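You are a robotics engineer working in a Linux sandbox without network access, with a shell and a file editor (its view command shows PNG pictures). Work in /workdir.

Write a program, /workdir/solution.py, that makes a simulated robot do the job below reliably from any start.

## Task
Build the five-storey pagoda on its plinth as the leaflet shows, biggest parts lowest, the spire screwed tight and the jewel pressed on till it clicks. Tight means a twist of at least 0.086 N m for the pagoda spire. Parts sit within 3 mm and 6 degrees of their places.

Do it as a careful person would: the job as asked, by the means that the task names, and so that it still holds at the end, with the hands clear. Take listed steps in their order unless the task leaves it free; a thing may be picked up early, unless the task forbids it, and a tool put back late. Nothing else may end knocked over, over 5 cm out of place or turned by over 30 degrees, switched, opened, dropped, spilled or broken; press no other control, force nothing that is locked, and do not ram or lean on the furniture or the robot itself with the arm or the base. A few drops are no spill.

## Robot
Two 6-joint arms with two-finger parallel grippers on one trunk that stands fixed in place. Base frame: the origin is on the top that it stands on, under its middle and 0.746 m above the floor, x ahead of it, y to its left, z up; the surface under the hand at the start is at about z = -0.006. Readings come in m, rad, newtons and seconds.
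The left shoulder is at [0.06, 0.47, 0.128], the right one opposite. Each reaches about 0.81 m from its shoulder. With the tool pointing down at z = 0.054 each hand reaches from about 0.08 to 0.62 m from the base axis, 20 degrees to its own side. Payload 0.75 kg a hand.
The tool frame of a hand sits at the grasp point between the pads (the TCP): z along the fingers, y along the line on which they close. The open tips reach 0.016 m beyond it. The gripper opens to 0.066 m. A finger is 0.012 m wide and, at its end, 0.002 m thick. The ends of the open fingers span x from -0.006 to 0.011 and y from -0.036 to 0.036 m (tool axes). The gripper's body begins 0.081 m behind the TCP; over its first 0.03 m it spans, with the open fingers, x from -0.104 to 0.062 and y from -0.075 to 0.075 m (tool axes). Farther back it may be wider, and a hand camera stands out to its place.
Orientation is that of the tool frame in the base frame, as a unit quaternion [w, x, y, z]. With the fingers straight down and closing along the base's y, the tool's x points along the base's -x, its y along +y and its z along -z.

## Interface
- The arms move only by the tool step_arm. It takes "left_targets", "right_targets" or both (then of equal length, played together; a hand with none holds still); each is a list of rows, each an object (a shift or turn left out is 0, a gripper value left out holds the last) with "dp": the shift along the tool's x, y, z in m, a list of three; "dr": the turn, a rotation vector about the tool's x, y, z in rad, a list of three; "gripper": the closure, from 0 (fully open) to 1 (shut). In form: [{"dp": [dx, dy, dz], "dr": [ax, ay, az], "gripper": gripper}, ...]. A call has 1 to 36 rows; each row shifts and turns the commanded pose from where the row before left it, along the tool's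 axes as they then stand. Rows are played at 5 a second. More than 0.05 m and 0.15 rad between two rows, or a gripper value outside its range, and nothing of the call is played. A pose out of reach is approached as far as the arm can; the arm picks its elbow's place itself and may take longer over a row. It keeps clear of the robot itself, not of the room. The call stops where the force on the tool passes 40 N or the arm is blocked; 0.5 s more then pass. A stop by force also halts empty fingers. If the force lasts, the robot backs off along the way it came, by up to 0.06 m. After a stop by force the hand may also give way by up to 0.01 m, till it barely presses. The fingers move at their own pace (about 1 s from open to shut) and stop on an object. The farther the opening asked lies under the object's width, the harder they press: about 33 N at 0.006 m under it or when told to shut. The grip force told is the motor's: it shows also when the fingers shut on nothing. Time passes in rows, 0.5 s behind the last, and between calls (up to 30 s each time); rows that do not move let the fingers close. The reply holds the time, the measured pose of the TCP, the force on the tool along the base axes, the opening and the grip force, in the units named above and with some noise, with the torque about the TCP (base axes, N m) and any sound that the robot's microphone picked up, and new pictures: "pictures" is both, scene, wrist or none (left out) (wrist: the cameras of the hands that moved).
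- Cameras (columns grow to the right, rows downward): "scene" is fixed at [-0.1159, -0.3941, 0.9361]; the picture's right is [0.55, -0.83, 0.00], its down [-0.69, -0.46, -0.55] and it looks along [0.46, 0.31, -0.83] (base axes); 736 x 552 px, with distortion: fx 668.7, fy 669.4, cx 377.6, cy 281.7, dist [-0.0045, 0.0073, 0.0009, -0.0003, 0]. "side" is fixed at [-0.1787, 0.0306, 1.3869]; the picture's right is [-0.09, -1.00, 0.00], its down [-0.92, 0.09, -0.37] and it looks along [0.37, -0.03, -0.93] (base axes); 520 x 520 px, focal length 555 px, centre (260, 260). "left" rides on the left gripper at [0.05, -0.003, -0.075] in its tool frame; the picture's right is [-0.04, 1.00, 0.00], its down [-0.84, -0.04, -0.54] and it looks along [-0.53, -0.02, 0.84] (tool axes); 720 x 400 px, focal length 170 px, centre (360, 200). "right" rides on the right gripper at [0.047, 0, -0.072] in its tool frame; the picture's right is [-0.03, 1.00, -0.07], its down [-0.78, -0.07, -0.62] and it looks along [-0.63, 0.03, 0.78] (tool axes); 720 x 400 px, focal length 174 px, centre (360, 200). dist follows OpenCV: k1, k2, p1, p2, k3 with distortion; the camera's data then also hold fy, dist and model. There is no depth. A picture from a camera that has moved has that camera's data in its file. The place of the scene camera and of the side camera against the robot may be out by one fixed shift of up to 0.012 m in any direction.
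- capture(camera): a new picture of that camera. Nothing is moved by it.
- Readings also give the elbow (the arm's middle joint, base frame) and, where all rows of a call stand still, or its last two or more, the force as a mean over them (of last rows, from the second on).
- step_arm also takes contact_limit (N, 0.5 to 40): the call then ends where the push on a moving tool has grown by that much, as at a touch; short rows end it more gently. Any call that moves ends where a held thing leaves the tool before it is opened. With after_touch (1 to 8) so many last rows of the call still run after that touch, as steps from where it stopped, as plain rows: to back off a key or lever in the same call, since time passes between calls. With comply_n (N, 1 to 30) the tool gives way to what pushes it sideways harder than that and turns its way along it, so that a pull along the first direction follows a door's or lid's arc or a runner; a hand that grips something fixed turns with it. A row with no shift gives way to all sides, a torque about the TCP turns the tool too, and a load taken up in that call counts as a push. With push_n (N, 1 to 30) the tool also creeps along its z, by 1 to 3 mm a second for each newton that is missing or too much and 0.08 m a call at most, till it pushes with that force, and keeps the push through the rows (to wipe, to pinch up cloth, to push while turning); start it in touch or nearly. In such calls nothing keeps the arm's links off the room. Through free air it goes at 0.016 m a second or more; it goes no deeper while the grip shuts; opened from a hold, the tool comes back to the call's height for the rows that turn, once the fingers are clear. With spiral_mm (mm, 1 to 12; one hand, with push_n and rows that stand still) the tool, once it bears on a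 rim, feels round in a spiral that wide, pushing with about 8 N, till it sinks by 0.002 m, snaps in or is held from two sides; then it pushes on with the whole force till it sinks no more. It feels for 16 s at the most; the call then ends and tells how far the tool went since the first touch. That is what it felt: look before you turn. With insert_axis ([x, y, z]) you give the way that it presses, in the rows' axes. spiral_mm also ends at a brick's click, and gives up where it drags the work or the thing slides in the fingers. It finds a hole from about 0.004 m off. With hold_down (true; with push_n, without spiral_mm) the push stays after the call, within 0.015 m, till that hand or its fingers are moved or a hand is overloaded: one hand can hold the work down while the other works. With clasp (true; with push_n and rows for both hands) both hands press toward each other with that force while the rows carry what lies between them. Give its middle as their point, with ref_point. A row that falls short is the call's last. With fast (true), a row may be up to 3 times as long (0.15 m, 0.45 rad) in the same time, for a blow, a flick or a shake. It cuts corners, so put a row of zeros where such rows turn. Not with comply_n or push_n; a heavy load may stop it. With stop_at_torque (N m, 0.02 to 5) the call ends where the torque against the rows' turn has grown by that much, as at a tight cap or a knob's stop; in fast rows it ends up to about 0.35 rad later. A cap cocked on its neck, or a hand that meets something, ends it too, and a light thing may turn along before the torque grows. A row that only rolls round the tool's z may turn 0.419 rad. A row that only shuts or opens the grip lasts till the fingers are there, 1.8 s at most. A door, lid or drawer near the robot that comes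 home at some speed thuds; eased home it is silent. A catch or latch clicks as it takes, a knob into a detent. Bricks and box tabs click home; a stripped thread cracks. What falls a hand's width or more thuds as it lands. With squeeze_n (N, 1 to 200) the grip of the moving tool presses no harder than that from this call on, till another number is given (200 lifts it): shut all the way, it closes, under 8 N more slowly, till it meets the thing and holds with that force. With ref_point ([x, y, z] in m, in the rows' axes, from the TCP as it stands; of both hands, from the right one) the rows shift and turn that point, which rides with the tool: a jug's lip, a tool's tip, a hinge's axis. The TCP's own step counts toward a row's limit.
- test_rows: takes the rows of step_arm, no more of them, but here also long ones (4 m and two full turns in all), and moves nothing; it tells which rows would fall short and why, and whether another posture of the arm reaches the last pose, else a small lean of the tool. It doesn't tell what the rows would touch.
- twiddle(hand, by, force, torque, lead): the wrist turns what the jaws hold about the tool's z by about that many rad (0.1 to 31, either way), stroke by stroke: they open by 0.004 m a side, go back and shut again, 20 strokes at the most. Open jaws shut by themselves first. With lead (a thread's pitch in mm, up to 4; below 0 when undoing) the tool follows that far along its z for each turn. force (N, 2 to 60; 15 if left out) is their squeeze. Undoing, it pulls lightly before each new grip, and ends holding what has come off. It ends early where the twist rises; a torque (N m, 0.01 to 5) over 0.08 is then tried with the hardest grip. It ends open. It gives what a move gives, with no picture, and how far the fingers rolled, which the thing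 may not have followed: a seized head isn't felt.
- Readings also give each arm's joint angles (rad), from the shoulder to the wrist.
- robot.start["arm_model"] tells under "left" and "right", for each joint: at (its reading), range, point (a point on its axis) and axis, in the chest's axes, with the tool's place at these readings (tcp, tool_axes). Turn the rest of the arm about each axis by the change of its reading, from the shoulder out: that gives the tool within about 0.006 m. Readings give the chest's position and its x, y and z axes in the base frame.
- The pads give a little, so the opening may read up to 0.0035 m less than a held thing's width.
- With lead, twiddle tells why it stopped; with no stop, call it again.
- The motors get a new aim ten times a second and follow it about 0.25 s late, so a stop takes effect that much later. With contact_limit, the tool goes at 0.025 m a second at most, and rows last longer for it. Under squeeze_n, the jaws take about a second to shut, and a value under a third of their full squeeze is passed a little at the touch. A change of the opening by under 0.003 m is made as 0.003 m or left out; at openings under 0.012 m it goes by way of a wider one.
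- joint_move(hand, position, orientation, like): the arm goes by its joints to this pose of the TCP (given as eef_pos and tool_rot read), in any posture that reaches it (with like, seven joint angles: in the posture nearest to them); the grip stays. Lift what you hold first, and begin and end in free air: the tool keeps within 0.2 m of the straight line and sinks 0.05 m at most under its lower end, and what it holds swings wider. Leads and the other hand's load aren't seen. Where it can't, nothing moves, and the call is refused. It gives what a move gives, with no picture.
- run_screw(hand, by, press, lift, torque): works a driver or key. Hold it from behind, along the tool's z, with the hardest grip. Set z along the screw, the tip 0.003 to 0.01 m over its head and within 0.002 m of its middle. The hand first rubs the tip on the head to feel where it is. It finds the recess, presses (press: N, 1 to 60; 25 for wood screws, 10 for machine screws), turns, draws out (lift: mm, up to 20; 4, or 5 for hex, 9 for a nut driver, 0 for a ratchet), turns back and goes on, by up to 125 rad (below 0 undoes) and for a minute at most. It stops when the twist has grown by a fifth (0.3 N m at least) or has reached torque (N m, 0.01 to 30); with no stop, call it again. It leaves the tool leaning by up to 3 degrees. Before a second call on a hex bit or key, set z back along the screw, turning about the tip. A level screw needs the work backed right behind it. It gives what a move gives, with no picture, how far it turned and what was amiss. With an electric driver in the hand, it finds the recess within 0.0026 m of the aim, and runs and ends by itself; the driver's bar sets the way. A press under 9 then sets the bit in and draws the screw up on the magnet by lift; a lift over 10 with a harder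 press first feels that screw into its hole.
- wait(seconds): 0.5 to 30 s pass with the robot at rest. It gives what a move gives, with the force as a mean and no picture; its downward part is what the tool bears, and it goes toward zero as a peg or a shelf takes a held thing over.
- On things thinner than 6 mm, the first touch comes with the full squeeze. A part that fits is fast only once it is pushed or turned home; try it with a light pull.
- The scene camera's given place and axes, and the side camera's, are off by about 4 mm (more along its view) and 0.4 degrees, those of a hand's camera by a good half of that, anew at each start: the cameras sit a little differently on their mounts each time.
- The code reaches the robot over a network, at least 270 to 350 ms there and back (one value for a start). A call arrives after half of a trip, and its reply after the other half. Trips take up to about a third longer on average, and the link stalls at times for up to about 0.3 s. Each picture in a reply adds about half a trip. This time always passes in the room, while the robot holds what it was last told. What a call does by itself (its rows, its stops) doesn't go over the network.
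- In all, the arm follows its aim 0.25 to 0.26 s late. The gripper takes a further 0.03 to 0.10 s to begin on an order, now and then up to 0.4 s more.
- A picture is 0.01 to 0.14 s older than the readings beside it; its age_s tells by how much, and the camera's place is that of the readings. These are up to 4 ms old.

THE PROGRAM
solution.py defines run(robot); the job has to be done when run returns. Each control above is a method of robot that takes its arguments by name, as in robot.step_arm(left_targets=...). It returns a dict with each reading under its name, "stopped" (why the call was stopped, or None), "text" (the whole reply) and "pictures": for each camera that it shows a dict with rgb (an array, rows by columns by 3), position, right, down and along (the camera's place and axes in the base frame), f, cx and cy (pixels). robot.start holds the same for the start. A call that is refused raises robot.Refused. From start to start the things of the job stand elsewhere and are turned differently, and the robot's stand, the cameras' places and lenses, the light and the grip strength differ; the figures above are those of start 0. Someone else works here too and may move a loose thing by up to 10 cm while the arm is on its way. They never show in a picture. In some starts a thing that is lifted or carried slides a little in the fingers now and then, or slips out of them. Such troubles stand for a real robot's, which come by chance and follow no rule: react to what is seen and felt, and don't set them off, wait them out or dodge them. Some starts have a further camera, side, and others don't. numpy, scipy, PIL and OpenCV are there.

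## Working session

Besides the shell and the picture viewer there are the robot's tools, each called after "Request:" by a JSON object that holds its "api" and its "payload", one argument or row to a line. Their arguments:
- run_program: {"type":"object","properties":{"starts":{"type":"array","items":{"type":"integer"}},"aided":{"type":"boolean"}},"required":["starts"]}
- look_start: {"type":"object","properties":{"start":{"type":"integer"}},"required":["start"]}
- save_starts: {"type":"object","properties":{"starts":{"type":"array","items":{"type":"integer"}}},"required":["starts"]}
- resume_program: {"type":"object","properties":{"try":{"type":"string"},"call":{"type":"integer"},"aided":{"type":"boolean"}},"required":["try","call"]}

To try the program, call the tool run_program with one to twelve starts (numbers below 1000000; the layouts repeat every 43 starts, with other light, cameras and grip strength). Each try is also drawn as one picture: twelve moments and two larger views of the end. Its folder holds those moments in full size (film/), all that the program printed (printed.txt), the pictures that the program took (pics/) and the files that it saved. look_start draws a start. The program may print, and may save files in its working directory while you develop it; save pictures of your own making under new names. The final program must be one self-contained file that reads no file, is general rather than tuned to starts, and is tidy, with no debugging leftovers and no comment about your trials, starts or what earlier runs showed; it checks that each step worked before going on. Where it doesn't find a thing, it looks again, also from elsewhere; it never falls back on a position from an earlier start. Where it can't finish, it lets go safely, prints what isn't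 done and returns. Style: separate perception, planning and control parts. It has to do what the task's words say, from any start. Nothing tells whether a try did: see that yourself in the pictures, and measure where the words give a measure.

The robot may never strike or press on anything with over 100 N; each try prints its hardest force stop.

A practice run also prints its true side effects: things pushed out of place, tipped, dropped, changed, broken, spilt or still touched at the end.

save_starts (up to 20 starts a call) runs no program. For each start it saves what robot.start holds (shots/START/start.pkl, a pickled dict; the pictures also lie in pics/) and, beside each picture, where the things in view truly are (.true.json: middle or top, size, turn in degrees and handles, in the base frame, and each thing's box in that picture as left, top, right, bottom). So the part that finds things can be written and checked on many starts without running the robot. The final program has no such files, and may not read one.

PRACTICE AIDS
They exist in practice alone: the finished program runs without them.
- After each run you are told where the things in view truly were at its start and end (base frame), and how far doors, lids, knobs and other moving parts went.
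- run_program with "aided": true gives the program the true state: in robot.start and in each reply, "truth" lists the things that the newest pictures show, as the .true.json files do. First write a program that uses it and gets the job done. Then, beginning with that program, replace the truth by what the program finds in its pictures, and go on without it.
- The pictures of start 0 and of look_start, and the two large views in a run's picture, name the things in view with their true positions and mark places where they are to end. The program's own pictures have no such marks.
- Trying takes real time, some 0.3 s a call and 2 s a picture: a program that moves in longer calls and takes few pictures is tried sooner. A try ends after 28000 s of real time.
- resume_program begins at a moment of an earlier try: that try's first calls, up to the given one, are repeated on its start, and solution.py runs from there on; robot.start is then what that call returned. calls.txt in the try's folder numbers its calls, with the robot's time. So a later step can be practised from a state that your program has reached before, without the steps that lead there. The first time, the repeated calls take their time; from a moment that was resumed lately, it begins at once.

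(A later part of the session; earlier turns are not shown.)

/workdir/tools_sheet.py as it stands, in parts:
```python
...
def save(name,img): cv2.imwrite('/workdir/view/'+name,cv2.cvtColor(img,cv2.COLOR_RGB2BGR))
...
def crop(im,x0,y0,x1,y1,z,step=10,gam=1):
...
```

```bash
cd /workdir && for r in 434 437 442 439; do echo == $r; grep -B4 "PRINT.*wasn't seen" runs/059_start$r/say.txt | cut -c1-200; done; echo == 441; awk '/STEP put the jewel on 0/{f=1} f' runs/059_start441/say.txt | cut -c1-170 | grep -v search | head -90
```

```text
== 434
331 settle [ 0.  -0.4 -0.1  1.3 11.4  5.2] b -2.8
335 lower [-0.3 -0.4 -4.6  1.3 11.8  0.1] b 0.2
336 lower [-0.8 -0.3 -2.9 -4.  16.6 -1.6] b 8.8
339 look r ro2:9/0 st3:10/0 ro4:9/0 | st3[-1.5 -3.6  2.1] 0/0
339 PRINT Trying to put the small storey on: the small storey wasn't seen to sit on the tower.
== 437
305 settle [ 0.2  0.3 -0.7 -6.5 -4.2  1.8] b -4.7
310 lower [ 0.2  0.7 -3.4 -4.7 -5.   2.2] b -0.8
312 lower [ -0.1  -0.1  -3.5 -17.3  -0.9   4. ] b 3.4
315 look r ro2:10/1 ro1:9/0 st3:9/1 | st3[-2.1 -0.8  1.4] 0/0
315 PRINT Trying to put the small storey on: the small storey wasn't seen to sit on the tower.
== 442
188 settle [-0.4  0.   0.9 -3.4 -4.3  2.4] b -0.9
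192 lower [-0.3  0.  -4.4 -5.1 -3.4  2.4] b -0.1
194 lower [ -0.3   0.3  -2.8 -15.    2.1   2.6] b 2.1
197 look r ro1:8/0 ro0:9/0 st2:9/0 ro2:9/1 | st2[7.3 5.6 4.8] 0/0
197 PRINT Trying to put the medium storey on: the medium storey wasn't seen to sit on the tower.
== 439
580 settle [-0.4 -0.  -0.6  5.1 -1.2  9.2] b -3.3
583 lower [ 0.4  0.  -1.   1.5 -3.9  6.5] b -0.8
583 lower [ 0.4  0.  -1.   1.5 -3.9  6.5] b -0.8
586 look r ro4:7/0 sp:9/0 je:8/0 | je[-0.6  1.6 -0.4] 0/0
586 PRINT Trying to put the jewel on: the jewel wasn't seen to sit on the tower.
== 441
563 STEP put the jewel on 0 t 1361.0
566 look r ro0:10/0 pl:9/0 ro2:7/1 ro3:6/1 sp:8/0 |
568 look r  |  UNSEEN
570 look r je:10/0 | je[-3.4  1.1  2.2] 93/90
572 permits True
573 permits True
575 permits True
577 permits False
578 permits False
579 permits False
580 permits False
581 permits False
582 permits True
583 permits True
584 permits True
585 permits True
586 permits True
587 permits True
587 pick (np.float64(6.3), 'right', -90, 31, array([ 0.32, -0.35,  0.01]))
590 look r je:9/1 | je[-3.4  1.2  2.5] 94/90
591 settle [-0.7 -0.9  0.  -4.3  1.5  0.5] b -0.5
592 look r je:9/0 | je[-3.4  1.2  2.4] 94/90
594 settle [-0.4 -0.2  0.1 -3.4 -2.   6.1] b -0.0
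597 lower [-1.4 -0.2  0.6 -2.7 -4.4  4.8] b 0.4
600 look r je:8/6 | je[-3.9  0.6  1.7] 89/90
600 held [ 0.5 -0.  -0.1  5.4  7.4 -6.9] gap 5.1
607 lower [-2.  -1.2  1.5 -1.4  1.9 -1.7] b 12.8
609 STEP put the jewel on 1 t 1439.8
613 look r ro4:9/2 sp:8/0 | sp[-0.7  3.1  1.2] 1/0
615 look r ro4:8/1 sp:9/0 | sp[-0.7  3.   1.2] 1/0
618 look r pl:9/2 sp:7/0 |  UNSEEN
620 look r je:9/0 | je[-1.6  1.4 -0.1] 89/90
620 pick (np.float64(2.4), 'right', 60, 25, False)
623 look r je:9/0 | je[-3.   1.8  2.3] 87/90
625 settle [ 0.1 -0.9  0.7 -6.3 -3.9 -6.1] b -0.6
626 look r je:10/0 | je[-3.1  1.8  2.3] 87/90
629 settle [-0.2 -0.   1.2  1.   2.7  1.3] b -1.3
632 lower [-1.2 -0.4 -0.1 -3.9  4.8  1.1] b 4.1
635 look r je:9/0 | je[-3.5  0.9  3.3] 91/89
635 held [ 0.2  0.   0.4 -1.7  6.6  0.5] gap -0.9
638 look r ro4:8/1 sp:9/0 je:8/3 | je[-2.6  1.2  1.2] 1/1 sp[-0.5  2.9  1.3] 1/0
641 settle [-0.4  0.1 -0.5  0.9  4.  -0.4] b 0.0
642 look r sp:8/0 je:7/4 | je[-2.8  0.5  1.4] 1/1
643 settle [-0.1  0.3 -0.8 -9.1  7.2 -0.5] b -2.7
648 lower [ -0.6  -0.   -6.6 -20.8  16.4  -5.8] b 4.6
655 settle [-0.5  0.  -0.7 -0.2  3.   3. ] b -2.1
656 look r sp:9/0 je:8/0 | je[-3.  1.  1.] 0/1
657 settle [ 0.4 -0.1 -0.  -3.8  1.7  6.2] b -1.4
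661 lower [  0.5  -0.4  -6.7 -16.3  10.3   3. ] b 2.0
665 settle [ 0.  -0.8  1.   2.1 -5.9 -1.5] b -1.7
666 look r sp:8/0 je:8/1 | je[-3.3  1.   1.5] 1/0
670 settle [-0.3  0.2  0.3 -1.4 -6.1 -1.7] b -1.6
674 lower [-0.4 -0.7 -7.  -1.2 -4.9 -6.4] b 1.9
676 settle [-0.1 -0.   0.7  2.8  0.9 -3.1] b -1.1
677 look r sp:8/0 je:8/0 | je[-3.1  0.3  1.3] 0/1
679 settle [-0.4  0.2  0.1 10.  -0.6 -3.7] b -2.2
681 lower [-0.5 -0.3 -6.8  2.5  3.  -4.8] b 2.3
683 settle [ 0.4  0.3 -0.9  3.5 -5.1 -2. ] b -0.6
684 look r sp:8/0 je:9/0 | je[-3.3  0.4  1. ] 1/1
686 settle [-0.1 -0.2 -0.2  4.5 -7.2 -1.6] b -1.2
691 lower [ 0.2 -0.9 -6.7  1.6 -4.6 -5.4] b 3.6
693 settle [ 0.4  0.2  1.4  1.8 -4.8  2.9] b -0.5
694 look r sp:9/0 je:9/0 | je[-3.   0.3  0.7] 0/1
695 settle [ 0.4 -0.2 -0.3  0.9 -1.2  1. ] b -0.6
699 lower [  0.1   0.1  -6.8 -13.7   6.    2. ] b 2.6
701 settle [-0.1 -0.7 -0.9 -3.8  3.7  3.8] b -0.1
702 look r sp:8/0 je:7/2 | je[-2.8  0.1  0.8] 1/1
707 settle [ 0.6  0.5  0.5 10.4 -0.9  1.6] b -3.0
710 lower [-0.4 -0.4 -6.3  1.   5.9  2.3] b 2.2
712 settle [-0.4 -0.3 -0.5 -1.4  0.7  1.4] b 0.6
713 look r sp:8/0 je:9/1 | je[-3.1 -0.1  0.9] 0/0
715 settle [-0.2  0.2  0.3  8.  -6.6  4.2] b -4.5
717 lower [-0.1 -0.8 -7.1  1.8 -1.7  1.4] b 2.0
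717 PRINT Trying to put the jewel on: the jewel didn't go on.
717 STEP free the hands t 1631.4
723 lower [ 0.2  0.1 -2.5 -5.9 -3.9  3.5] b 7.6
725 STEP put the jewel on 2 t 1653.6
728 look r ro4:8/2 sp:8/0 | sp[-0.2  3.2  1.3] 0/0
730 look r ro4:9/1 sp:9/0 | sp[-0.5  2.9  1.3] 0/0
733 look r pl:7/15 |  UNSEEN
735 look r je:9/0 | je[-1.9  0.9  0.2] 86/90
735 pick (np.float64(2.4), 'right', 60, 25, False)
738 look r je:7/0 | je[-2.2  0.3  2. ] 88/90
739 settle [-0.3 -0.3  1.2 -4.9  3.3  1.1] b -0.4
740 look r je:10/0 | je[-2.3  0.5  2.1] 89/90
742 settle [ 0.1 -0.2  0.9 -3.3  1.2 -2.1] b -2.7
745 lower [ -0.5  -0.4   0.  -13.5  18.9  -6. ] b 4.8
748 look r pl:8/11 je:9/1 | je[-2.6  0.8  2.7] 90/88
748 held [ 0.9  0.   0.7 -2.5 33.1  1.4] gap -0.9
750 look r ro4:9/3 sp:9/0 je:9/1 | je[-0.8  2.3  1.8] 1/3 sp[-0.7  3.1  1.1] 0/0
```

```bash
cd /workdir && for r in 434 437 442; do echo == $r; grep -B9 -A22 "PRINT.*wasn't seen" runs/059_start$r/say.txt | grep -v search | cut -c1-170; done; ls runs/059_start434 | grep -v "\.pk\|\.ck"
```

```text
== 434
323 look r ro4:8/0 st3:6/0 | st3[-3.6 -3.2 -0.4] 1/0
323 held [ -0.1  -0.1  -0.7  -5.9 -17.4   1.4] gap -1.2
326 look r ro2:9/0 ro0:9/0 st3:6/19 st2:10/1 ro4:9/1 | st3[-2.2 -3.5  2.1] 2/2 ro2[-1.8 -3.4 -1. ] 0/0
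329 settle [ 0.   0.1 -0.3 -1.2  0.1  3.6] b 0.5
330 look r ro2:9/0 st3:6/4 ro4:9/0 | st3[-1.8 -3.6  1.8] 1/1
331 settle [ 0.  -0.4 -0.1  1.3 11.4  5.2] b -2.8
335 lower [-0.3 -0.4 -4.6  1.3 11.8  0.1] b 0.2
336 lower [-0.8 -0.3 -2.9 -4.  16.6 -1.6] b 8.8
339 look r ro2:9/0 st3:10/0 ro4:9/0 | st3[-1.5 -3.6  2.1] 0/0
339 PRINT Trying to put the small storey on: the small storey wasn't seen to sit on the tower.
339 STEP free the hands t 842.5
341 STEP put the small storey on 1 t 847.5
344 look r ro1:10/0 ro0:10/0 | ro2[-2.  -3.7 -1. ] 0/0 UNSEEN
344 STEP put the small roof on 0 t 854.0
346 permits True
347 permits True
347 pick (np.float64(2.7), 'left', 45, 52, False)
351 look l ro3:9/1 | ro3[ 0.4 -1.8  0.4] 0/0
352 settle [-0.7 -0.4  0.4  2.6 -1.1  3.3] b -1.1
353 look l ro3:8/0 | ro3[ 0.3 -1.8  0.4] 0/0
355 settle [ 0.6  0.5  0.2  2.  -1.2  5.4] b -0.5
358 look l ro3:9/0 | ro3[-0.1 -1.7 -0. ] 0/0
358 held [-0.1 -0.  -0.9 -1.7 -6.  -2.4] gap -1.1
361 look l st3:9/3 ro4:8/1 | ro3[-2.4 -4.1 -1.3] 1/1 UNSEEN st3[-2.2 -3.5 -0.7] 0/0
363 settle [-0.2 -0.1  0.2 -5.5  2.4  3. ] b 0.0
364 look l ro2:10/3 | ro3[-2.9 -4.4 -1. ] 0/0 UNSEEN
368 settle [-0.3 -0.1 -0.6 -1.9  5.   5.1] b -2.3
371 lower [ -0.4  -0.5 -23.9  -3.6   2.    2.1] b -0.8
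376 lower [ 0.9  0.2 -0.7 -0.9  5.1 -0.7] b -1.7
379 look l ro3:6/0 ro2:10/0 st4:6/0 | ro3[-3.2 -4.9 -1.7] 1/0
== 437
295 look r st3:9/1 ro4:9/1 pl:9/1 sp:9/1 | st3[-1.  -0.1 -0.7] 0/0
295 held [  0.4   0.1   0.    8.5 -13.6   3.6] gap -1.3
298 look r ro2:9/2 ro0:9/0 st3:9/0 pl:10/0 st2:10/1 | st3[-2.2 -1.3 -0.4] 1/2 ro2[-1.7  0.4 -1.3] 1/0
303 settle [-0.3  0.   0.4  2.7 -1.7  1. ] b -4.0
304 look r ro2:9/0 st3:8/21 ro3:8/1 | st3[-1.3 -1.3  2. ] 0/0
305 settle [ 0.2  0.3 -0.7 -6.5 -4.2  1.8] b -4.7
310 lower [ 0.2  0.7 -3.4 -4.7 -5.   2.2] b -0.8
312 lower [ -0.1  -0.1  -3.5 -17.3  -0.9   4. ] b 3.4
315 look r ro2:10/1 ro1:9/0 st3:9/1 | st3[-2.1 -0.8  1.4] 0/0
315 PRINT Trying to put the small storey on: the small storey wasn't seen to sit on the tower.
315 STEP free the hands t 726.5
317 STEP put the small storey on 1 t 732.1
320 look r ro1:10/0 ro0:8/0 | ro2[-1.9  0.9 -1.5] 0/0 UNSEEN
320 STEP put the small roof on 0 t 737.9
322 permits True
323 permits True
323 pick (np.float64(0.7), 'left', 0, 52, False)
327 look l ro3:9/0 pl:9/0 | ro3[-4.2  0.8 -1.8] 0/0
328 settle [-0.8 -0.2  0.3 -0.5 -5.2  5.5] b -0.2
329 look l ro3:9/0 | ro3[-4.1  0.8 -1.8] 0/0
331 settle [-1.  -0.1  0.1 -2.9 -3.7  0.9] b -0.7
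334 look l ro3:9/0 pl:7/0 | ro3[-4.4  0.4 -2.9] 1/1
334 held [ 0.6 -0.1 -0.5 -0.7 -8.   0.1] gap -1.3
337 look l ro3:8/19 ro2:8/1 ro0:10/0 pl:10/0 st3:8/1 ro4:9/0 st4:7/0 | ro3[-1.7  0.4  0.5] 1/1 st3[-1.7  1.  -1.7] 0/0
339 settle [-0.1 -0.7 -0.3 -9.4  1.1  1.5] b -1.0
340 look l ro3:9/3 ro0:9/0 | ro3[-1.7  0.7 -0.5] 0/1
341 settle [-0.4  0.1 -0.8 -4.8  2.8  0.9] b -0.5
344 lower [ -0.4  -0.1 -22.8  -8.1   1.5   0.8] b -0.3
349 lower [ 0.2  0.4 -0.7 -3.8  1.4 -0.9] b 2.5
352 look l ro3:9/0 ro0:9/0 st3:10/1 | ro3[-1.9  0.6 -1.8] 0/0
== 442
180 look r st2:8/0 ro1:9/0 pl:10/0 st3:8/0 st4:7/1 sp:9/0 | st2[8.5 6.6 1.4] 0/0
180 held [ 0.1 -0.  -1.  -2.5 -2.2 -2.8] gap -1.1
183 look r ro1:9/2 st2:8/10 ro2:9/0 st1:10/3 ro3:8/1 | st2[6.6 6.1 3.8] 1/1 ro1[7.1 7.3 0.9] 0/0
185 settle [ 0.4 -0.7 -0.9 -1.4 -3.9  6.7] b -0.7
186 look r ro1:10/1 ro0:9/0 st2:8/1 ro2:9/1 | st2[6.9 5.9 4. ] 0/0
188 settle [-0.4  0.   0.9 -3.4 -4.3  2.4] b -0.9
192 lower [-0.3  0.  -4.4 -5.1 -3.4  2.4] b -0.1
194 lower [ -0.3   0.3  -2.8 -15.    2.1   2.6] b 2.1
197 look r ro1:8/0 ro0:9/0 st2:9/0 ro2:9/1 | st2[7.3 5.6 4.8] 0/0
197 PRINT Trying to put the medium storey on: the medium storey wasn't seen to sit on the tower.
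197 STEP free the hands t 482.4
199 STEP put the medium storey on 1 t 489.1
202 look r ro0:10/0 ro2:9/0 | ro1[7.1 7.4 0.8] 0/0 UNSEEN
202 STEP put the medium roof on 0 t 496.8
202 pick (np.float64(1.3), 'left', 15, 59, False)
206 look l ro2:9/1 ro0:7/0 pl:9/1 st3:8/0 | ro2[6.  7.8 2.3] 0/0
207 settle [ 0.6  0.1  0.4 -4.3 -7.   7.6] b -0.0
208 look l ro2:9/1 pl:7/3 st3:7/0 | ro2[6.  7.8 2.2] 0/0
210 settle [ 0.5  0.3 -0.1  2.3  1.7 -0.2] b -0.6
213 look l ro2:9/0 ro0:6/2 pl:9/0 st3:7/0 | ro2[6.8 7.7 1. ] 1/1
213 held [ 0.3 -0.   0.5 -1.5  5.  -0.2] gap -1.0
215 look l ro2:9/0 ro1:8/0 ro0:10/1 pl:9/5 st2:9/2 ro4:8/0 | ro2[7.2 6.3 1.7] 1/1 st2[7.3 6.6 1.7] 0/0
217 settle [-0.2 -0.1  1.3 -4.9 -1.2  4.8] b -0.5
218 look l ro2:9/0 ro1:9/0 ro0:9/0 pl:10/0 | ro2[7.6 7.5 1.2] 0/0
218 settle [-0.2 -0.  -0.9 -3.8 -0.8  5.5] b -0.2
222 lower [  0.2  -0.6 -22.7  -3.9   0.1   8. ] b -0.9
227 lower [ 0.6 -0.  -0.6  1.2  4.3 12.1] b 1.0
230 look l ro2:9/0 ro1:10/0 ro0:9/0 pl:9/0 st2:10/2 ro4:9/0 st3:8/0 st4:7/0 | ro2[6.8 7.5 0.9] 0/0
230 STEP put the small storey on 0 t 559.2
230 pick (np.float64(1.3), 'right', 15, 31, False)
calls.txt
film
film.png
pics
printed.txt
say.txt
solution.py
trace.txt
```

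```bash
cd /workdir/dev && cat rig.py; sed -n '333,340p' ../runs/059_start434/trace.txt | cut -c1-250
```

```text
import sys,os,pickle,time; sys.path[:0]=['/workdir/dev']
from du import *
class Proxy:
    "counts calls, keeps truth"
    def __init__(s,robot): s.r=robot; s.start=robot.start; s.Refused=robot.Refused; s.n=0; s.T={t['name']:t for t in robot.start.get('truth',[])}; s.f=open('trace.txt','a')
    def __getstate__(s): return dict(n=s.n,T=s.T)
    def __setstate__(s,d): s.__dict__.update(d)
    def __getattr__(s,k):
        if k.startswith('_') or k=='r': raise AttributeError(k)
        def f(**kw):
            t0=time.time(); r=getattr(s.r,k)(**kw); t1=time.time(); tt='[%.1f+%.1f]'%(t0-s.__dict__.get('t',t0),t1-t0); s.t=t1; s.n+=1; s.T.update({t['name']:t for t in r.get('truth',[])}); s.last=r
            ex={a:b for a,b in r.items() if not a.startswith(('left_','right_','chest')) and 'joints allow' not in a and a not in ('text','truth','pictures','time_s') and b is not None}
            h=kw.get('hand') or ('left' if 'left_targets' in kw else 'right')
            print(s.n,tt,r.get('time_s'),k[:4],h[0],len(kw.get(h+'_targets',[])),{a:b for a,b in kw.items() if 'targets' not in a},*[r.get(h+x) for x in ('_eef_pos','_ft_force','_wrist_torque','_finger_gap','_grip_force')],ex,file=s.f,flush=True); s.ex=ex
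            return r
        return f
def keep(name,px,*obj): pickle.dump((px,obj),open(name+'.ck','wb')); print('CK',name,px.n)
def restore(path,robot):
    px,obj=pickle.load(open('/workdir/runs/'+path+'.ck','rb')); n,T=px.n,px.T; px.__init__(robot); px.n=n; px.T={**T,**px.T}; return (px,*obj)
194 [0.0+1.3] 525.8 step r 2 {} [0.306, -0.0858, 0.1158] [0.7, 2.0, 0.4] [-0.1, 0.05, 0.01] 0.0204 32.7 {}
195 [0.0+1.7] 527.0 step r 2 {} [0.3061, -0.0869, 0.1125] [2.5, 2.7, 1.0] [-0.12, 0.01, 0.0] 0.0204 32.7 {}
196 [0.0+1.8] 528.3 step r 2 {} [0.3065, -0.0863, 0.1108] [0.4, 2.1, 0.6] [-0.12, 0.06, 0.0] 0.0204 33.0 {}
  lower [-0.3 -0.5 -3.8 -5.7  5.7  4.4] b -0.7
197 [0.0+1.6] 529.6 step r 2 {} [0.3062, -0.0865, 0.1076] [2.7, 2.0, 6.7] [-0.32, 0.16, 0.0] 0.0204 33.2 {}
  lower [ -0.1  -0.8  -0.4 -11.    7.3   1.7] b 5.4
198 [0.0+1.8] 530.8 step r 1 {} [0.3059, -0.0868, 0.106] [0.2, 1.6, 1.7] [-0.1, 0.07, 0.02] 0.0363 0.1 {}
199 [0.0+2.2] 533.9 step r 11 {} [0.3058, -0.0877, 0.1556] [0.4, 1.0, -0.7] [0.07, -0.03, 0.02] 0.0363 0.1 {}
```

Request:
{"api": "run_program", "payload": {
  "starts": [500,501,502,503,504,505,506,507,508,509,510,511]
}}

```text
start 500: the program ran to its end; ended at 1642 s after 686 calls; force stops 0; side effects: none; picture: runs/061_start500/film.png
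truly, at the start (base frame, m): pagoda plinth middle [0.271, 0.026, 0.005], turned -84.0 degrees; biggest pagoda storey middle [0.175, -0.192, 0.022], turned -160.0 degrees; biggest pagoda roof middle [0.374, 0.416, 0.007], turned 98.0 degrees; big pagoda storey middle [0.348, -0.329, 0.021], turned -127.0 degrees; big pagoda roof middle [0.258, 0.239, 0.007], turned 173.0 degrees; medium pagoda storey middle [0.173, -0.066, 0.018], turned 29.0 degrees; medium pagoda roof middle [0.388, 0.248, 0.007], turned -92.0 degrees; small pagoda storey middle [0.287, -0.109, 0.021], turned -40.0 degrees; small pagoda roof middle [0.378, -0.105, 0.007], turned 9.0 degrees; smallest pagoda storey middle [0.162, -0.291, 0.015], turned 19.0 degrees; smallest pagoda roof middle [0.194, 0.372, 0.007], turned 133.0 degrees; pagoda spire middle [0.414, -0.336, 0.003], turned -139.0 degrees; spire jewel middle [0.212, -0.328, 0.004], turned -165.0 degrees; storey board middle [0.325, -0.198, -0.002], turned -85.0 degrees; pagoda leaflet middle [0.589, 0.018, 0.123], turned -90.0 degrees; roof board middle [0.313, 0.322, -0.006], turned -87.0 degrees
truly, at the end (base frame, m): pagoda plinth middle [0.271, 0.026, 0.005], turned -84.0 degrees; biggest pagoda storey middle [0.271, 0.026, 0.038], turned 96.0 degrees; biggest pagoda roof middle [0.271, 0.026, 0.048], turned 5.0 degrees; big pagoda storey middle [0.271, 0.026, 0.081], turned -85.0 degrees; big pagoda roof middle [0.271, 0.026, 0.087], turned 97.0 degrees; medium pagoda storey middle [0.271, 0.026, 0.12], turned 97.0 degrees; medium pagoda roof middle [0.271, 0.026, 0.126], turned -174.0 degrees; small pagoda storey middle [0.271, 0.026, 0.159], turned 7.0 degrees; small pagoda roof middle [0.271, 0.027, 0.165], turned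 96.0 degrees; smallest pagoda storey middle [0.272, 0.026, 0.199], turned -173.0 degrees; smallest pagoda roof middle [0.271, 0.026, 0.204], turned 6.0 degrees; pagoda spire middle [0.272, 0.026, 0.247], turned 21.0 degrees; spire jewel middle [0.272, 0.026, 0.284], turned 147.0 degrees; roof board middle [0.313, 0.322, -0.006], turned -87.0 degrees; storey board middle [0.325, -0.198, -0.002], turned -85.0 degrees
Trying to put the jewel on: the jewel slipped out of the fingers.
The pagoda is built.

start 501: the program ran to its end; ended at 1363 s after 593 calls; force stops 0; side effects: none; picture: runs/061_start501/film.png
truly, at the start (base frame, m): pagoda plinth middle [0.26, -0.011, 0.011], turned -98.0 degrees; biggest pagoda storey middle [0.338, -0.166, 0.031], turned 25.0 degrees; biggest pagoda roof middle [0.427, 0.327, 0.014], turned -84.0 degrees; big pagoda storey middle [0.462, -0.265, 0.027], turned 77.0 degrees; big pagoda roof middle [0.301, 0.172, 0.014], turned 95.0 degrees; medium pagoda storey middle [0.359, -0.32, 0.027], turned 128.0 degrees; medium pagoda roof middle [0.44, 0.177, 0.014], turned 97.0 degrees; small pagoda storey middle [0.437, -0.346, 0.027], turned -111.0 degrees; small pagoda roof middle [0.155, 0.294, 0.006], turned -133.0 degrees; smallest pagoda storey middle [0.244, -0.205, 0.029], turned -149.0 degrees; smallest pagoda roof middle [0.431, -0.159, 0.013], turned 8.0 degrees; pagoda spire middle [0.391, -0.416, 0.004], turned -100.0 degrees; spire jewel middle [0.295, -0.423, 0.003], turned 84.0 degrees; storey board middle [0.362, -0.253, 0.004], turned -86.0 degrees; roof board middle [0.37, 0.24, 0.001], turned -86.0 degrees; pagoda leaflet middle [0.637, -0.025, 0.129], turned -88.0 degrees
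truly, at the end (base frame, m): pagoda plinth middle [0.26, -0.011, 0.011], turned -98.0 degrees; biggest pagoda storey middle [0.26, -0.011, 0.044], turned 81.0 degrees; biggest pagoda roof middle [0.26, -0.012, 0.054], turned 170.0 degrees; big pagoda storey middle [0.26, -0.011, 0.087], turned 79.0 degrees; big pagoda roof middle [0.26, -0.011, 0.093], turned -13.0 degrees; medium pagoda storey middle [0.26, -0.011, 0.126], turned 171.0 degrees; medium pagoda roof middle [0.26, -0.011, 0.132], turned 80.0 degrees; small pagoda storey middle [0.26, -0.011, 0.165], turned -9.0 degrees; small pagoda roof middle [0.261, -0.011, 0.171], turned 81.0 degrees; smallest pagoda storey middle [0.261, -0.011, 0.206], turned -99.0 degrees; smallest pagoda roof middle [0.261, -0.011, 0.21], turned 81.0 degrees; pagoda spire middle [0.261, -0.011, 0.254], turned -175.0 degrees; spire jewel middle [0.261, -0.011, 0.29], turned -53.0 degrees; storey board middle [0.362, -0.253, 0.004], turned -86.0 degrees; roof board middle [0.37, 0.24, 0.001], turned -86.0 degrees
The pagoda is built.

start 502: the program ran to its end; ended at 1815 s after 823 calls; force stops 0; side effects: none; picture: runs/061_start502/film.png
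truly, at the start (base frame, m): pagoda plinth middle [0.339, -0.002, 0.015], turned -163.0 degrees; biggest pagoda storey middle [0.315, -0.346, 0.036], turned -130.0 degrees; biggest pagoda roof middle [0.258, 0.181, 0.018], turned 82.0 degrees; big pagoda storey middle [0.154, -0.204, 0.032], turned 86.0 degrees; big pagoda roof middle [0.395, 0.31, 0.018], turned -64.0 degrees; medium pagoda storey middle [0.203, -0.144, 0.032], turned 140.0 degrees; medium pagoda roof middle [0.386, 0.15, 0.018], turned 175.0 degrees; small pagoda storey middle [0.288, -0.144, 0.032], turned 146.0 degrees; small pagoda roof middle [0.173, 0.345, 0.014], turned -112.0 degrees; smallest pagoda storey middle [0.256, -0.229, 0.034], turned -162.0 degrees; smallest pagoda roof middle [0.377, -0.168, 0.017], turned 79.0 degrees; pagoda spire middle [0.188, -0.339, 0.016], turned 145.0 degrees; spire jewel middle [0.125, -0.36, 0.006], turned -133.0 degrees; storey board middle [0.259, -0.243, 0.007], turned -105.0 degrees; roof board middle [0.337, 0.246, 0.004], turned -98.0 degrees
truly, at the end (base frame, m): pagoda plinth middle [0.339, -0.002, 0.015], turned -163.0 degrees; biggest pagoda storey middle [0.339, -0.002, 0.05], turned -74.0 degrees; biggest pagoda roof middle [0.339, -0.002, 0.06], turned -75.0 degrees; big pagoda storey middle [0.339, -0.002, 0.094], turned -74.0 degrees; big pagoda roof middle [0.34, -0.002, 0.101], turned -74.0 degrees; medium pagoda storey middle [0.339, -0.002, 0.135], turned 108.0 degrees; medium pagoda roof middle [0.339, -0.002, 0.141], turned -160.0 degrees; small pagoda storey middle [0.339, -0.002, 0.176], turned 108.0 degrees; small pagoda roof middle [0.339, -0.002, 0.182], turned 108.0 degrees; smallest pagoda storey middle [0.339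, -0.002, 0.218], turned 108.0 degrees; smallest pagoda roof middle [0.34, -0.002, 0.223], turned 107.0 degrees; pagoda spire middle [0.339, -0.002, 0.269], turned -150.0 degrees; spire jewel middle [0.339, -0.002, 0.307], turned -135.0 degrees; roof board middle [0.337, 0.246, 0.004], turned -98.0 degrees; storey board middle [0.259, -0.243, 0.007], turned -105.0 degrees
Trying to put the jewel on: the jewel is not where it was.
Trying to put the jewel on: the jewel is not where it was.
Trying to put the jewel on: the jewel is not where it was.
The pagoda is built.

start 503: the program ran to its end; ended at 1785 s after 681 calls; force stops 0; side effects: none; picture: runs/061_start503/film.png
truly, at the start (base frame, m): pagoda plinth middle [0.378, 0.052, 0.009], turned 12.0 degrees; biggest pagoda storey middle [0.27, -0.206, 0.031], turned -67.0 degrees; biggest pagoda roof middle [0.338, 0.421, 0.011], turned -60.0 degrees; big pagoda storey middle [0.395, -0.281, 0.027], turned -79.0 degrees; big pagoda roof middle [0.361, 0.271, 0.011], turned 100.0 degrees; medium pagoda storey middle [0.228, -0.129, 0.027], turned -126.0 degrees; medium pagoda roof middle [0.244, 0.19, 0.011], turned -72.0 degrees; small pagoda storey middle [0.33, -0.081, 0.027], turned 91.0 degrees; small pagoda roof middle [0.205, 0.347, 0.011], turned 103.0 degrees; smallest pagoda storey middle [0.355, -0.193, 0.028], turned -75.0 degrees; smallest pagoda roof middle [0.422, -0.099, 0.011], turned -96.0 degrees; pagoda spire middle [0.545, -0.271, 0.003], turned 94.0 degrees; spire jewel middle [0.252, -0.314, 0.011], turned 2.0 degrees; pagoda leaflet middle [0.603, 0.1, 0.126], turned -81.0 degrees; storey board middle [0.346, -0.184, 0.002], turned -84.0 degrees; roof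 board middle [0.303, 0.285, -0.003], turned -82.0 degrees
truly, at the end (base frame, m): pagoda plinth middle [0.378, 0.052, 0.009], turned 12.0 degrees; biggest pagoda storey middle [0.378, 0.052, 0.045], turned -79.0 degrees; biggest pagoda roof middle [0.378, 0.052, 0.055], turned -170.0 degrees; big pagoda storey middle [0.378, 0.052, 0.09], turned -79.0 degrees; big pagoda roof middle [0.378, 0.052, 0.096], turned -78.0 degrees; medium pagoda storey middle [0.378, 0.052, 0.131], turned -168.0 degrees; medium pagoda roof middle [0.378, 0.052, 0.138], turned -80.0 degrees; small pagoda storey middle [0.378, 0.052, 0.173], turned -168.0 degrees; small pagoda roof middle [0.377, 0.052, 0.179], turned -168.0 degrees; smallest pagoda storey middle [0.378, 0.052, 0.216], turned -78.0 degrees; smallest pagoda roof middle [0.377, 0.052, 0.221], turned 101.0 degrees; pagoda spire middle [0.378, 0.052, 0.267], turned 65.0 degrees; spire jewel middle [0.378, 0.052, 0.305], turned -73.0 degrees; roof board middle [0.303, 0.285, -0.003], turned -82.0 degrees; storey board middle [0.346, -0.184, 0.002], turned -84.0 degrees
Trying to put the big roof on: the big roof slipped out of the fingers.
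Trying to put the smallest roof on: the smallest roof slipped out of the fingers.
The pagoda is built.

start 504: the program ran to its end; ended at 1629 s after 711 calls; force stops 0; side effects: none; picture: runs/061_start504/film.png
truly, at the start (base frame, m): pagoda plinth middle [0.304, 0.106, 0.006], turned -89.0 degrees; biggest pagoda storey middle [0.289, -0.145, 0.028], turned -84.0 degrees; biggest pagoda roof middle [0.446, 0.422, 0.009], turned 16.0 degrees; big pagoda storey middle [0.454, -0.182, 0.024], turned 43.0 degrees; big pagoda roof middle [0.307, 0.289, 0.009], turned -6.0 degrees; medium pagoda storey middle [0.215, -0.08, 0.021], turned 29.0 degrees; medium pagoda roof middle [0.441, 0.271, 0.009], turned 170.0 degrees; small pagoda storey middle [0.288, -0.217, 0.024], turned 172.0 degrees; small pagoda roof middle [0.214, 0.41, 0.006], turned -15.0 degrees; smallest pagoda storey middle [0.364, -0.184, 0.025], turned 46.0 degrees; smallest pagoda roof middle [0.374, -0.056, 0.009], turned 119.0 degrees; pagoda spire middle [0.347, -0.289, 0.0], turned -87.0 degrees; spire jewel middle [0.207, -0.262, -0.002], turned -149.0 degrees; storey board middle [0.369, -0.13, -0.001], turned -87.0 degrees; pagoda leaflet middle [0.618, 0.109, 0.124], turned -91.0 degrees; roof board middle [0.368, 0.354, -0.005], turned -92.0 degrees
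truly, at the end (base frame, m): pagoda plinth middle [0.304, 0.106, 0.006], turned -89.0 degrees; biggest pagoda storey middle [0.304, 0.106, 0.041], turned 0.0 degrees; biggest pagoda roof middle [0.304, 0.106, 0.052], turned -90.0 degrees; big pagoda storey middle [0.304, 0.106, 0.086], turned 0.0 degrees; big pagoda roof middle [0.305, 0.106, 0.092], turned -90.0 degrees; medium pagoda storey middle [0.304, 0.106, 0.127], turned 92.0 degrees; medium pagoda roof middle [0.304, 0.106, 0.133], turned 91.0 degrees; small pagoda storey middle [0.304, 0.106, 0.168], turned -89.0 degrees; small pagoda roof middle [0.305, 0.106, 0.174], turned -89.0 degrees; smallest pagoda storey middle [0.305, 0.107, 0.21], turned 1.0 degrees; smallest pagoda roof middle [0.305, 0.107, 0.215], turned 91.0 degrees; pagoda spire middle [0.305, 0.107, 0.26], turned 139.0 degrees; spire jewel middle [0.305, 0.107, 0.298], turned -76.0 degrees; roof board middle [0.369, 0.354, -0.005], turned -92.0 degrees; storey board middle [0.369, -0.13, -0.001], turned -87.0 degrees
Trying to put the medium storey on: the medium storey is not where it was.
Trying to put the smallest roof on: the smallest roof slipped out of the fingers.
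Trying to put the spire on: the spire slipped out of the fingers.
Trying to put the spire on: the spire is not where it was.
The pagoda is built.

start 505: the program ran to its end; ended at 1539 s after 639 calls; force stops 0; side effects: none; picture: runs/061_start505/film.png
truly, at the start (base frame, m): pagoda plinth middle [0.314, 0.062, 0.005], turned -109.0 degrees; biggest pagoda storey middle [0.239, -0.206, 0.026], turned -95.0 degrees; biggest pagoda roof middle [0.448, 0.409, 0.008], turned -98.0 degrees; big pagoda storey middle [0.441, -0.199, 0.022], turned 148.0 degrees; big pagoda roof middle [0.425, 0.259, 0.008], turned -15.0 degrees; medium pagoda storey middle [0.252, -0.082, 0.022], turned -17.0 degrees; medium pagoda roof middle [0.303, 0.283, 0.008], turned 79.0 degrees; small pagoda storey middle [0.32, -0.232, 0.022], turned 129.0 degrees; small pagoda roof middle [0.307, 0.43, 0.008], turned -68.0 degrees; smallest pagoda storey middle [0.386, -0.266, 0.023], turned 96.0 degrees; smallest pagoda roof middle [0.393, -0.104, 0.007], turned 157.0 degrees; pagoda spire middle [0.334, -0.353, -0.001], turned -17.0 degrees; spire jewel middle [0.163, -0.277, -0.003], turned -71.0 degrees; storey board middle [0.335, -0.184, -0.002], turned -95.0 degrees; roof board middle [0.382, 0.346, -0.005], turned -99.0 degrees; pagoda leaflet middle [0.622, 0.014, 0.123], turned -98.0 degrees
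truly, at the end (base frame, m): pagoda plinth middle [0.314, 0.062, 0.005], turned -109.0 degrees; biggest pagoda storey middle [0.314, 0.062, 0.039], turned -110.0 degrees; biggest pagoda roof middle [0.314, 0.062, 0.049], turned -110.0 degrees; big pagoda storey middle [0.314, 0.062, 0.082], turned 160.0 degrees; big pagoda roof middle [0.314, 0.062, 0.088], turned -19.0 degrees; medium pagoda storey middle [0.314, 0.062, 0.121], turned 71.0 degrees; medium pagoda roof middle [0.315, 0.062, 0.127], turned 72.0 degrees; small pagoda storey middle [0.315, 0.062, 0.161], turned -108.0 degrees; small pagoda roof middle [0.315, 0.062, 0.167], turned 161.0 degrees; smallest pagoda storey middle [0.315, 0.062, 0.202], turned 72.0 degrees; smallest pagoda roof middle [0.315, 0.062, 0.206], turned 161.0 degrees; pagoda spire middle [0.315, 0.062, 0.25], turned -161.0 degrees; spire jewel middle [0.315, 0.062, 0.287], turned -79.0 degrees; roof board middle [0.382, 0.346, -0.005], turned -99.0 degrees; storey board middle [0.335, -0.184, -0.002], turned -95.0 degrees
Trying to put the small roof on: the small roof slipped out of the fingers.
Trying to put the spire on: the spire slipped out of the fingers.
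Trying to put the spire on: the spire slipped out of the fingers.
The pagoda is built.

start 506: the program ran to its end; ended at 1486 s after 632 calls; force stops 0; side effects: none; picture: runs/061_start506/film.png
truly, at the start (base frame, m): pagoda plinth middle [0.376, -0.05, 0.013], turned -101.0 degrees; biggest pagoda storey middle [0.199, -0.24, 0.034], turned 11.0 degrees; biggest pagoda roof middle [0.318, 0.158, 0.016], turned 83.0 degrees; big pagoda storey middle [0.416, -0.311, 0.03], turned 15.0 degrees; big pagoda roof middle [0.464, 0.307, 0.016], turned 168.0 degrees; medium pagoda storey middle [0.249, -0.155, 0.03], turned 38.0 degrees; medium pagoda roof middle [0.293, 0.332, 0.016], turned -108.0 degrees; small pagoda storey middle [0.315, -0.17, 0.03], turned 14.0 degrees; small pagoda roof middle [0.442, 0.123, 0.016], turned 166.0 degrees; smallest pagoda storey middle [0.283, -0.286, 0.031], turned 13.0 degrees; smallest pagoda roof middle [0.396, -0.201, 0.016], turned -81.0 degrees; pagoda spire middle [0.467, -0.393, 0.007], turned -176.0 degrees; spire jewel middle [0.182, -0.404, 0.006], turned 174.0 degrees; storey board middle [0.323, -0.256, 0.007], turned -100.0 degrees; roof board middle [0.392, 0.233, 0.003], turned -102.0 degrees; pagoda leaflet middle [0.617, -0.05, 0.132], turned -98.0 degrees
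truly, at the end (base frame, m): pagoda plinth middle [0.376, -0.05, 0.013], turned -101.0 degrees; biggest pagoda storey middle [0.376, -0.05, 0.047], turned -12.0 degrees; biggest pagoda roof middle [0.376, -0.05, 0.056], turned 77.0 degrees; big pagoda storey middle [0.376, -0.05, 0.089], turned 77.0 degrees; big pagoda roof middle [0.376, -0.05, 0.095], turned 165.0 degrees; medium pagoda storey middle [0.376, -0.05, 0.128], turned 78.0 degrees; medium pagoda roof middle [0.376, -0.05, 0.134], turned -103.0 degrees; small pagoda storey middle [0.376, -0.05, 0.166], turned -12.0 degrees; small pagoda roof middle [0.376, -0.05, 0.172], turned 166.0 degrees; smallest pagoda storey middle [0.376, -0.049, 0.207], turned 78.0 degrees; smallest pagoda roof middle [0.376, -0.049, 0.211], turned -12.0 degrees; pagoda spire middle [0.376, -0.049, 0.254], turned 170.0 degrees; spire jewel middle [0.376, -0.049, 0.29], turned -165.0 degrees; storey board middle [0.323, -0.256, 0.007], turned -100.0 degrees; roof board middle [0.392, 0.233, 0.003], turned -102.0 degrees
The pagoda is built.

start 507: the program ran to its end; ended at 1437 s after 580 calls; force stops 0; side effects: none; picture: runs/061_start507/film.png
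truly, at the start (base frame, m): pagoda plinth middle [0.304, 0.018, 0.007], turned 120.0 degrees; biggest pagoda storey middle [0.431, -0.3, 0.028], turned 21.0 degrees; biggest pagoda roof middle [0.472, 0.365, 0.01], turned -47.0 degrees; big pagoda storey middle [0.221, -0.274, 0.024], turned -88.0 degrees; big pagoda roof middle [0.31, 0.198, 0.01], turned 87.0 degrees; medium pagoda storey middle [0.241, -0.128, 0.024], turned 10.0 degrees; medium pagoda roof middle [0.436, 0.17, 0.01], turned -99.0 degrees; small pagoda storey middle [0.305, -0.174, 0.024], turned 4.0 degrees; small pagoda roof middle [0.201, 0.333, 0.006], turned -41.0 degrees; smallest pagoda storey middle [0.282, -0.266, 0.026], turned -117.0 degrees; smallest pagoda roof middle [0.402, -0.151, 0.009], turned 84.0 degrees; pagoda spire middle [0.374, -0.344, 0.008], turned 140.0 degrees; spire jewel middle [0.21, -0.324, 0.006], turned 89.0 degrees; roof board middle [0.384, 0.277, -0.004], turned -95.0 degrees; storey board middle [0.325, -0.241, 0.0], turned -95.0 degrees
truly, at the end (base frame, m): pagoda plinth middle [0.304, 0.018, 0.007], turned 120.0 degrees; biggest pagoda storey middle [0.304, 0.018, 0.041], turned 29.0 degrees; biggest pagoda roof middle [0.304, 0.018, 0.051], turned -62.0 degrees; big pagoda storey middle [0.304, 0.018, 0.085], turned -62.0 degrees; big pagoda roof middle [0.304, 0.018, 0.091], turned 26.0 degrees; medium pagoda storey middle [0.304, 0.018, 0.125], turned 26.0 degrees; medium pagoda roof middle [0.304, 0.018, 0.131], turned 117.0 degrees; small pagoda storey middle [0.304, 0.018, 0.165], turned 27.0 degrees; small pagoda roof middle [0.304, 0.018, 0.172], turned -153.0 degrees; smallest pagoda storey middle [0.304, 0.018, 0.207], turned -60.0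 degrees; smallest pagoda roof middle [0.304, 0.018, 0.212], turned 29.0 degrees; pagoda spire middle [0.304, 0.018, 0.256], turned -19.0 degrees; spire jewel middle [0.304, 0.018, 0.294], turned -165.0 degrees; roof board middle [0.384, 0.277, -0.004], turned -95.0 degrees; storey board middle [0.325, -0.241, 0.0], turned -95.0 degrees
The pagoda is built.

start 508: the program ran to its end; ended at 1359 s after 542 calls; force stops 0; side effects: none; picture: runs/061_start508/film.png
truly, at the start (base frame, m): pagoda plinth middle [0.271, 0.092, 0.011], turned 81.0 degrees; biggest pagoda storey middle [0.217, -0.13, 0.032], turned 157.0 degrees; biggest pagoda roof middle [0.45, 0.406, 0.013], turned -137.0 degrees; big pagoda storey middle [0.281, -0.262, 0.028], turned -70.0 degrees; big pagoda roof middle [0.438, 0.21, 0.013], turned 169.0 degrees; medium pagoda storey middle [0.445, -0.227, 0.028], turned -13.0 degrees; medium pagoda roof middle [0.288, 0.247, 0.013], turned 41.0 degrees; small pagoda storey middle [0.356, -0.188, 0.028], turned -22.0 degrees; small pagoda roof middle [0.211, 0.4, 0.01], turned -100.0 degrees; smallest pagoda storey middle [0.348, -0.249, 0.029], turned 0.0 degrees; smallest pagoda roof middle [0.317, -0.07, 0.013], turned 75.0 degrees; pagoda spire middle [0.428, -0.295, 0.012], turned 31.0 degrees; spire jewel middle [0.179, -0.3, 0.003], turned 91.0 degrees; storey board middle [0.344, -0.164, 0.004], turned -89.0 degrees; pagoda leaflet middle [0.622, 0.035, 0.128], turned -94.0 degrees; roof board middle [0.373, 0.321, 0.0], turned -99.0 degrees
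truly, at the end (base frame, m): pagoda plinth middle [0.271, 0.092, 0.011], turned 81.0 degrees; biggest pagoda storey middle [0.271, 0.092, 0.045], turned 170.0 degrees; biggest pagoda roof middle [0.271, 0.092, 0.055], turned 171.0 degrees; big pagoda storey middle [0.271, 0.092, 0.089], turned -9.0 degrees; big pagoda roof middle [0.27, 0.092, 0.096], turned 82.0 degrees; medium pagoda roof middle [0.27, 0.092, 0.136], turned -10.0 degrees; small pagoda storey middle [0.27, 0.092, 0.17], turned 82.0 degrees; small pagoda roof middle [0.27, 0.092, 0.176], turned 172.0 degrees; smallest pagoda storey middle [0.27, 0.092, 0.212], turned -9.0 degrees; smallest pagoda roof middle [0.27, 0.092, 0.217], turned -9.0 degrees; pagoda spire middle [0.27, 0.092, 0.261], turned -131.0 degrees; spire jewel middle [0.27, 0.092, 0.299], turned -67.0 degrees; roof board middle [0.373, 0.321, 0.0], turned -99.0 degrees; storey board middle [0.344, -0.164, 0.004], turned -89.0 degrees
The pagoda is built.

start 509: the program ran to its end; ended at 1451 s after 624 calls; force stops 0; side effects: none; picture: runs/061_start509/film.png
truly, at the start (base frame, m): pagoda plinth middle [0.249, 0.074, 0.005], turned 76.0 degrees; biggest pagoda storey middle [0.052, -0.154, 0.023], turned -171.0 degrees; biggest pagoda roof middle [0.403, 0.343, 0.008], turned 84.0 degrees; big pagoda storey middle [0.314, -0.26, 0.02], turned 25.0 degrees; big pagoda roof middle [0.238, 0.233, 0.008], turned -103.0 degrees; medium pagoda storey middle [0.112, -0.092, 0.022], turned 45.0 degrees; medium pagoda roof middle [0.365, 0.211, 0.008], turned 70.0 degrees; small pagoda storey middle [0.172, -0.158, 0.022], turned 172.0 degrees; small pagoda roof middle [0.252, -0.127, 0.007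], turned 7.0 degrees; smallest pagoda storey middle [0.177, -0.226, 0.023], turned -95.0 degrees; smallest pagoda roof middle [0.207, 0.378, 0.008], turned -43.0 degrees; pagoda spire middle [0.136, -0.323, 0.006], turned -175.0 degrees; spire jewel middle [0.019, -0.289, -0.003], turned 125.0 degrees; pagoda leaflet middle [0.509, -0.031, 0.123], turned -104.0 degrees; roof board middle [0.321, 0.294, -0.005], turned -105.0 degrees; storey board middle [0.187, -0.195, -0.002], turned -101.0 degrees
truly, at the end (base frame, m): pagoda plinth middle [0.249, 0.074, 0.005], turned 76.0 degrees; biggest pagoda storey middle [0.249, 0.074, 0.038], turned 166.0 degrees; biggest pagoda roof middle [0.249, 0.074, 0.048], turned -16.0 degrees; big pagoda storey middle [0.249, 0.074, 0.081], turned 164.0 degrees; big pagoda roof middle [0.249, 0.074, 0.087], turned 164.0 degrees; medium pagoda storey middle [0.249, 0.074, 0.12], turned 74.0 degrees; medium pagoda roof middle [0.249, 0.074, 0.126], turned -16.0 degrees; small pagoda storey middle [0.249, 0.074, 0.158], turned 165.0 degrees; small pagoda roof middle [0.249, 0.074, 0.165], turned -106.0 degrees; smallest pagoda storey middle [0.25, 0.074, 0.199], turned -14.0 degrees; smallest pagoda roof middle [0.25, 0.074, 0.203], turned -105.0 degrees; pagoda spire middle [0.25, 0.074, 0.247], turned -103.0 degrees; spire jewel middle [0.25, 0.074, 0.283], turned -143.0 degrees; roof board middle [0.321, 0.294, -0.005], turned -105.0 degrees; storey board middle [0.187, -0.195, -0.002], turned -101.0 degrees
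The pagoda is built.

start 510: the program ran to its end; ended at 1419 s after 622 calls; force stops 0; side effects: none; picture: runs/061_start510/film.png
truly, at the start (base frame, m): pagoda plinth middle [0.303, 0.002, 0.005], turned -14.0 degrees; biggest pagoda storey middle [0.077, -0.191, 0.023], turned -145.0 degrees; biggest pagoda roof middle [0.433, 0.28, 0.007], turned 172.0 degrees; big pagoda storey middle [0.094, -0.332, 0.021], turned 151.0 degrees; big pagoda roof middle [0.366, 0.142, 0.007], turned 172.0 degrees; medium pagoda storey middle [0.302, -0.304, 0.021], turned 133.0 degrees; medium pagoda roof middle [0.298, 0.344, 0.007], turned 163.0 degrees; small pagoda storey middle [0.16, -0.227, 0.021], turned -167.0 degrees; small pagoda roof middle [0.257, 0.187, 0.007], turned 171.0 degrees; smallest pagoda storey middle [0.234, -0.241, 0.023], turned 28.0 degrees; smallest pagoda roof middle [0.307, -0.194, 0.007], turned -127.0 degrees; pagoda spire middle [0.256, -0.372, 0.006], turned 107.0 degrees; spire jewel middle [0.015, -0.327, -0.003], turned -15.0 degrees; roof board middle [0.344, 0.245, -0.006], turned -107.0 degrees; storey board middle [0.208, -0.249, -0.002], turned -101.0 degrees; pagoda leaflet middle [0.527, -0.061, 0.123], turned -107.0 degrees
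truly, at the end (base frame, m): pagoda plinth middle [0.303, 0.002, 0.005], turned -14.0 degrees; biggest pagoda storey middle [0.303, 0.002, 0.038], turned 165.0 degrees; biggest pagoda roof middle [0.303, 0.002, 0.048], turned 164.0 degrees; big pagoda storey middle [0.303, 0.002, 0.081], turned 164.0 degrees; big pagoda roof middle [0.303, 0.002, 0.087], turned 72.0 degrees; medium pagoda storey middle [0.303, 0.002, 0.12], turned 162.0 degrees; medium pagoda roof middle [0.303, 0.002, 0.126], turned -17.0 degrees; small pagoda storey middle [0.303, 0.002, 0.16], turned -108.0 degrees; small pagoda roof middle [0.303, 0.003, 0.166], turned 72.0 degrees; smallest pagoda storey middle [0.303, 0.002, 0.2], turned -15.0 degrees; smallest pagoda roof middle [0.303, 0.002, 0.205], turned 164.0 degrees; pagoda spire middle [0.303, 0.002, 0.249], turned 78.0 degrees; spire jewel middle [0.303, 0.002, 0.285], turned -90.0 degrees; roof board middle [0.344, 0.245, -0.006], turned -107.0 degrees; storey board middle [0.208, -0.249, -0.002], turned -101.0 degrees
The pagoda is built.

start 511: the program ran to its end; ended at 1459 s after 618 calls; force stops 0; side effects: none; picture: runs/061_start511/film.png
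truly, at the start (base frame, m): pagoda plinth middle [0.312, 0.071, 0.005], turned -100.0 degrees; biggest pagoda storey middle [0.276, -0.243, 0.026], turned 96.0 degrees; biggest pagoda roof middle [0.321, 0.259, 0.009], turned 91.0 degrees; big pagoda storey middle [0.408, -0.27, 0.022], turned -163.0 degrees; big pagoda roof middle [0.45, 0.205, 0.009], turned 91.0 degrees; medium pagoda storey middle [0.211, -0.141, 0.019], turned 147.0 degrees; medium pagoda roof middle [0.446, 0.398, 0.009], turned -51.0 degrees; small pagoda storey middle [0.312, -0.163, 0.022], turned -170.0 degrees; small pagoda roof middle [0.332, -0.046, 0.008], turned 79.0 degrees; smallest pagoda storey middle [0.359, -0.218, 0.023], turned 70.0 degrees; smallest pagoda roof middle [0.317, 0.393, 0.009], turned -141.0 degrees; pagoda spire middle [0.489, -0.107, 0.006], turned -74.0 degrees; spire jewel middle [0.182, -0.285, -0.003], turned -95.0 degrees; storey board middle [0.355, -0.163, -0.002], turned -93.0 degrees; roof board middle [0.387, 0.327, -0.005], turned -88.0 degrees; pagoda leaflet middle [0.64, 0.06, 0.124], turned -91.0 degrees
truly, at the end (base frame, m): pagoda plinth middle [0.312, 0.071, 0.005], turned -100.0 degrees; biggest pagoda storey middle [0.312, 0.071, 0.039], turned 169.0 degrees; biggest pagoda roof middle [0.312, 0.071, 0.048], turned -13.0 degrees; big pagoda storey middle [0.312, 0.071, 0.081], turned -103.0 degrees; big pagoda roof middle [0.312, 0.071, 0.087], turned -13.0 degrees; medium pagoda storey middle [0.312, 0.071, 0.12], turned 77.0 degrees; medium pagoda roof middle [0.313, 0.072, 0.126], turned -103.0 degrees; small pagoda storey middle [0.312, 0.071, 0.158], turned -102.0 degrees; small pagoda roof middle [0.312, 0.072, 0.164],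 turned 77.0 degrees; smallest pagoda storey middle [0.312, 0.072, 0.198], turned 169.0 degrees; smallest pagoda roof middle [0.312, 0.071, 0.203], turned 169.0 degrees; pagoda spire middle [0.312, 0.072, 0.246], turned -6.0 degrees; spire jewel middle [0.312, 0.072, 0.282], turned -71.0 degrees; roof board middle [0.387, 0.327, -0.005], turned -88.0 degrees; storey board middle [0.355, -0.163, -0.002], turned -93.0 degrees
Trying to put the big roof on: the big roof slipped out of the fingers.
The pagoda is built.
```

```bash
cd /workdir && cmp solution.py runs/061_start500/solution.py && cp solution.py dev/final_061.py; ls runs/061_start500 runs/061_start500/film; python3 - <<'E'
from PIL import Image, ImageDraw
import glob
ims=[]
for s in range(500,512):
    f=sorted(glob.glob(f'/workdir/runs/061_start{s}/film/*'))
    im=Image.open(f'/workdir/runs/061_start{s}/film.png').convert('RGB').crop((986,400,1254,600)).resize((469,350),Image.LANCZOS)
    ImageDraw.Draw(im).text((4,330),str(s),fill=(255,255,0)); ims.append(im)
W=Image.new('RGB',(469*4,350*3))
for i,im in enumerate(ims): W.paste(im,(i%4*469,i//4*350))
W.save('/workdir/view/ends061.png')
E
```

```text
runs/061_start500:
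calls.txt
film
film.png
pics
printed.txt
solution.py

runs/061_start500/film:
00_0s.png
01_62s.png
02_103s.png
03_169s.png
04_241s.png
05_391s.png
06_543s.png
07_794s.png
08_940s.png
09_1169s.png
10_1372s.png
11_1642s.png
```

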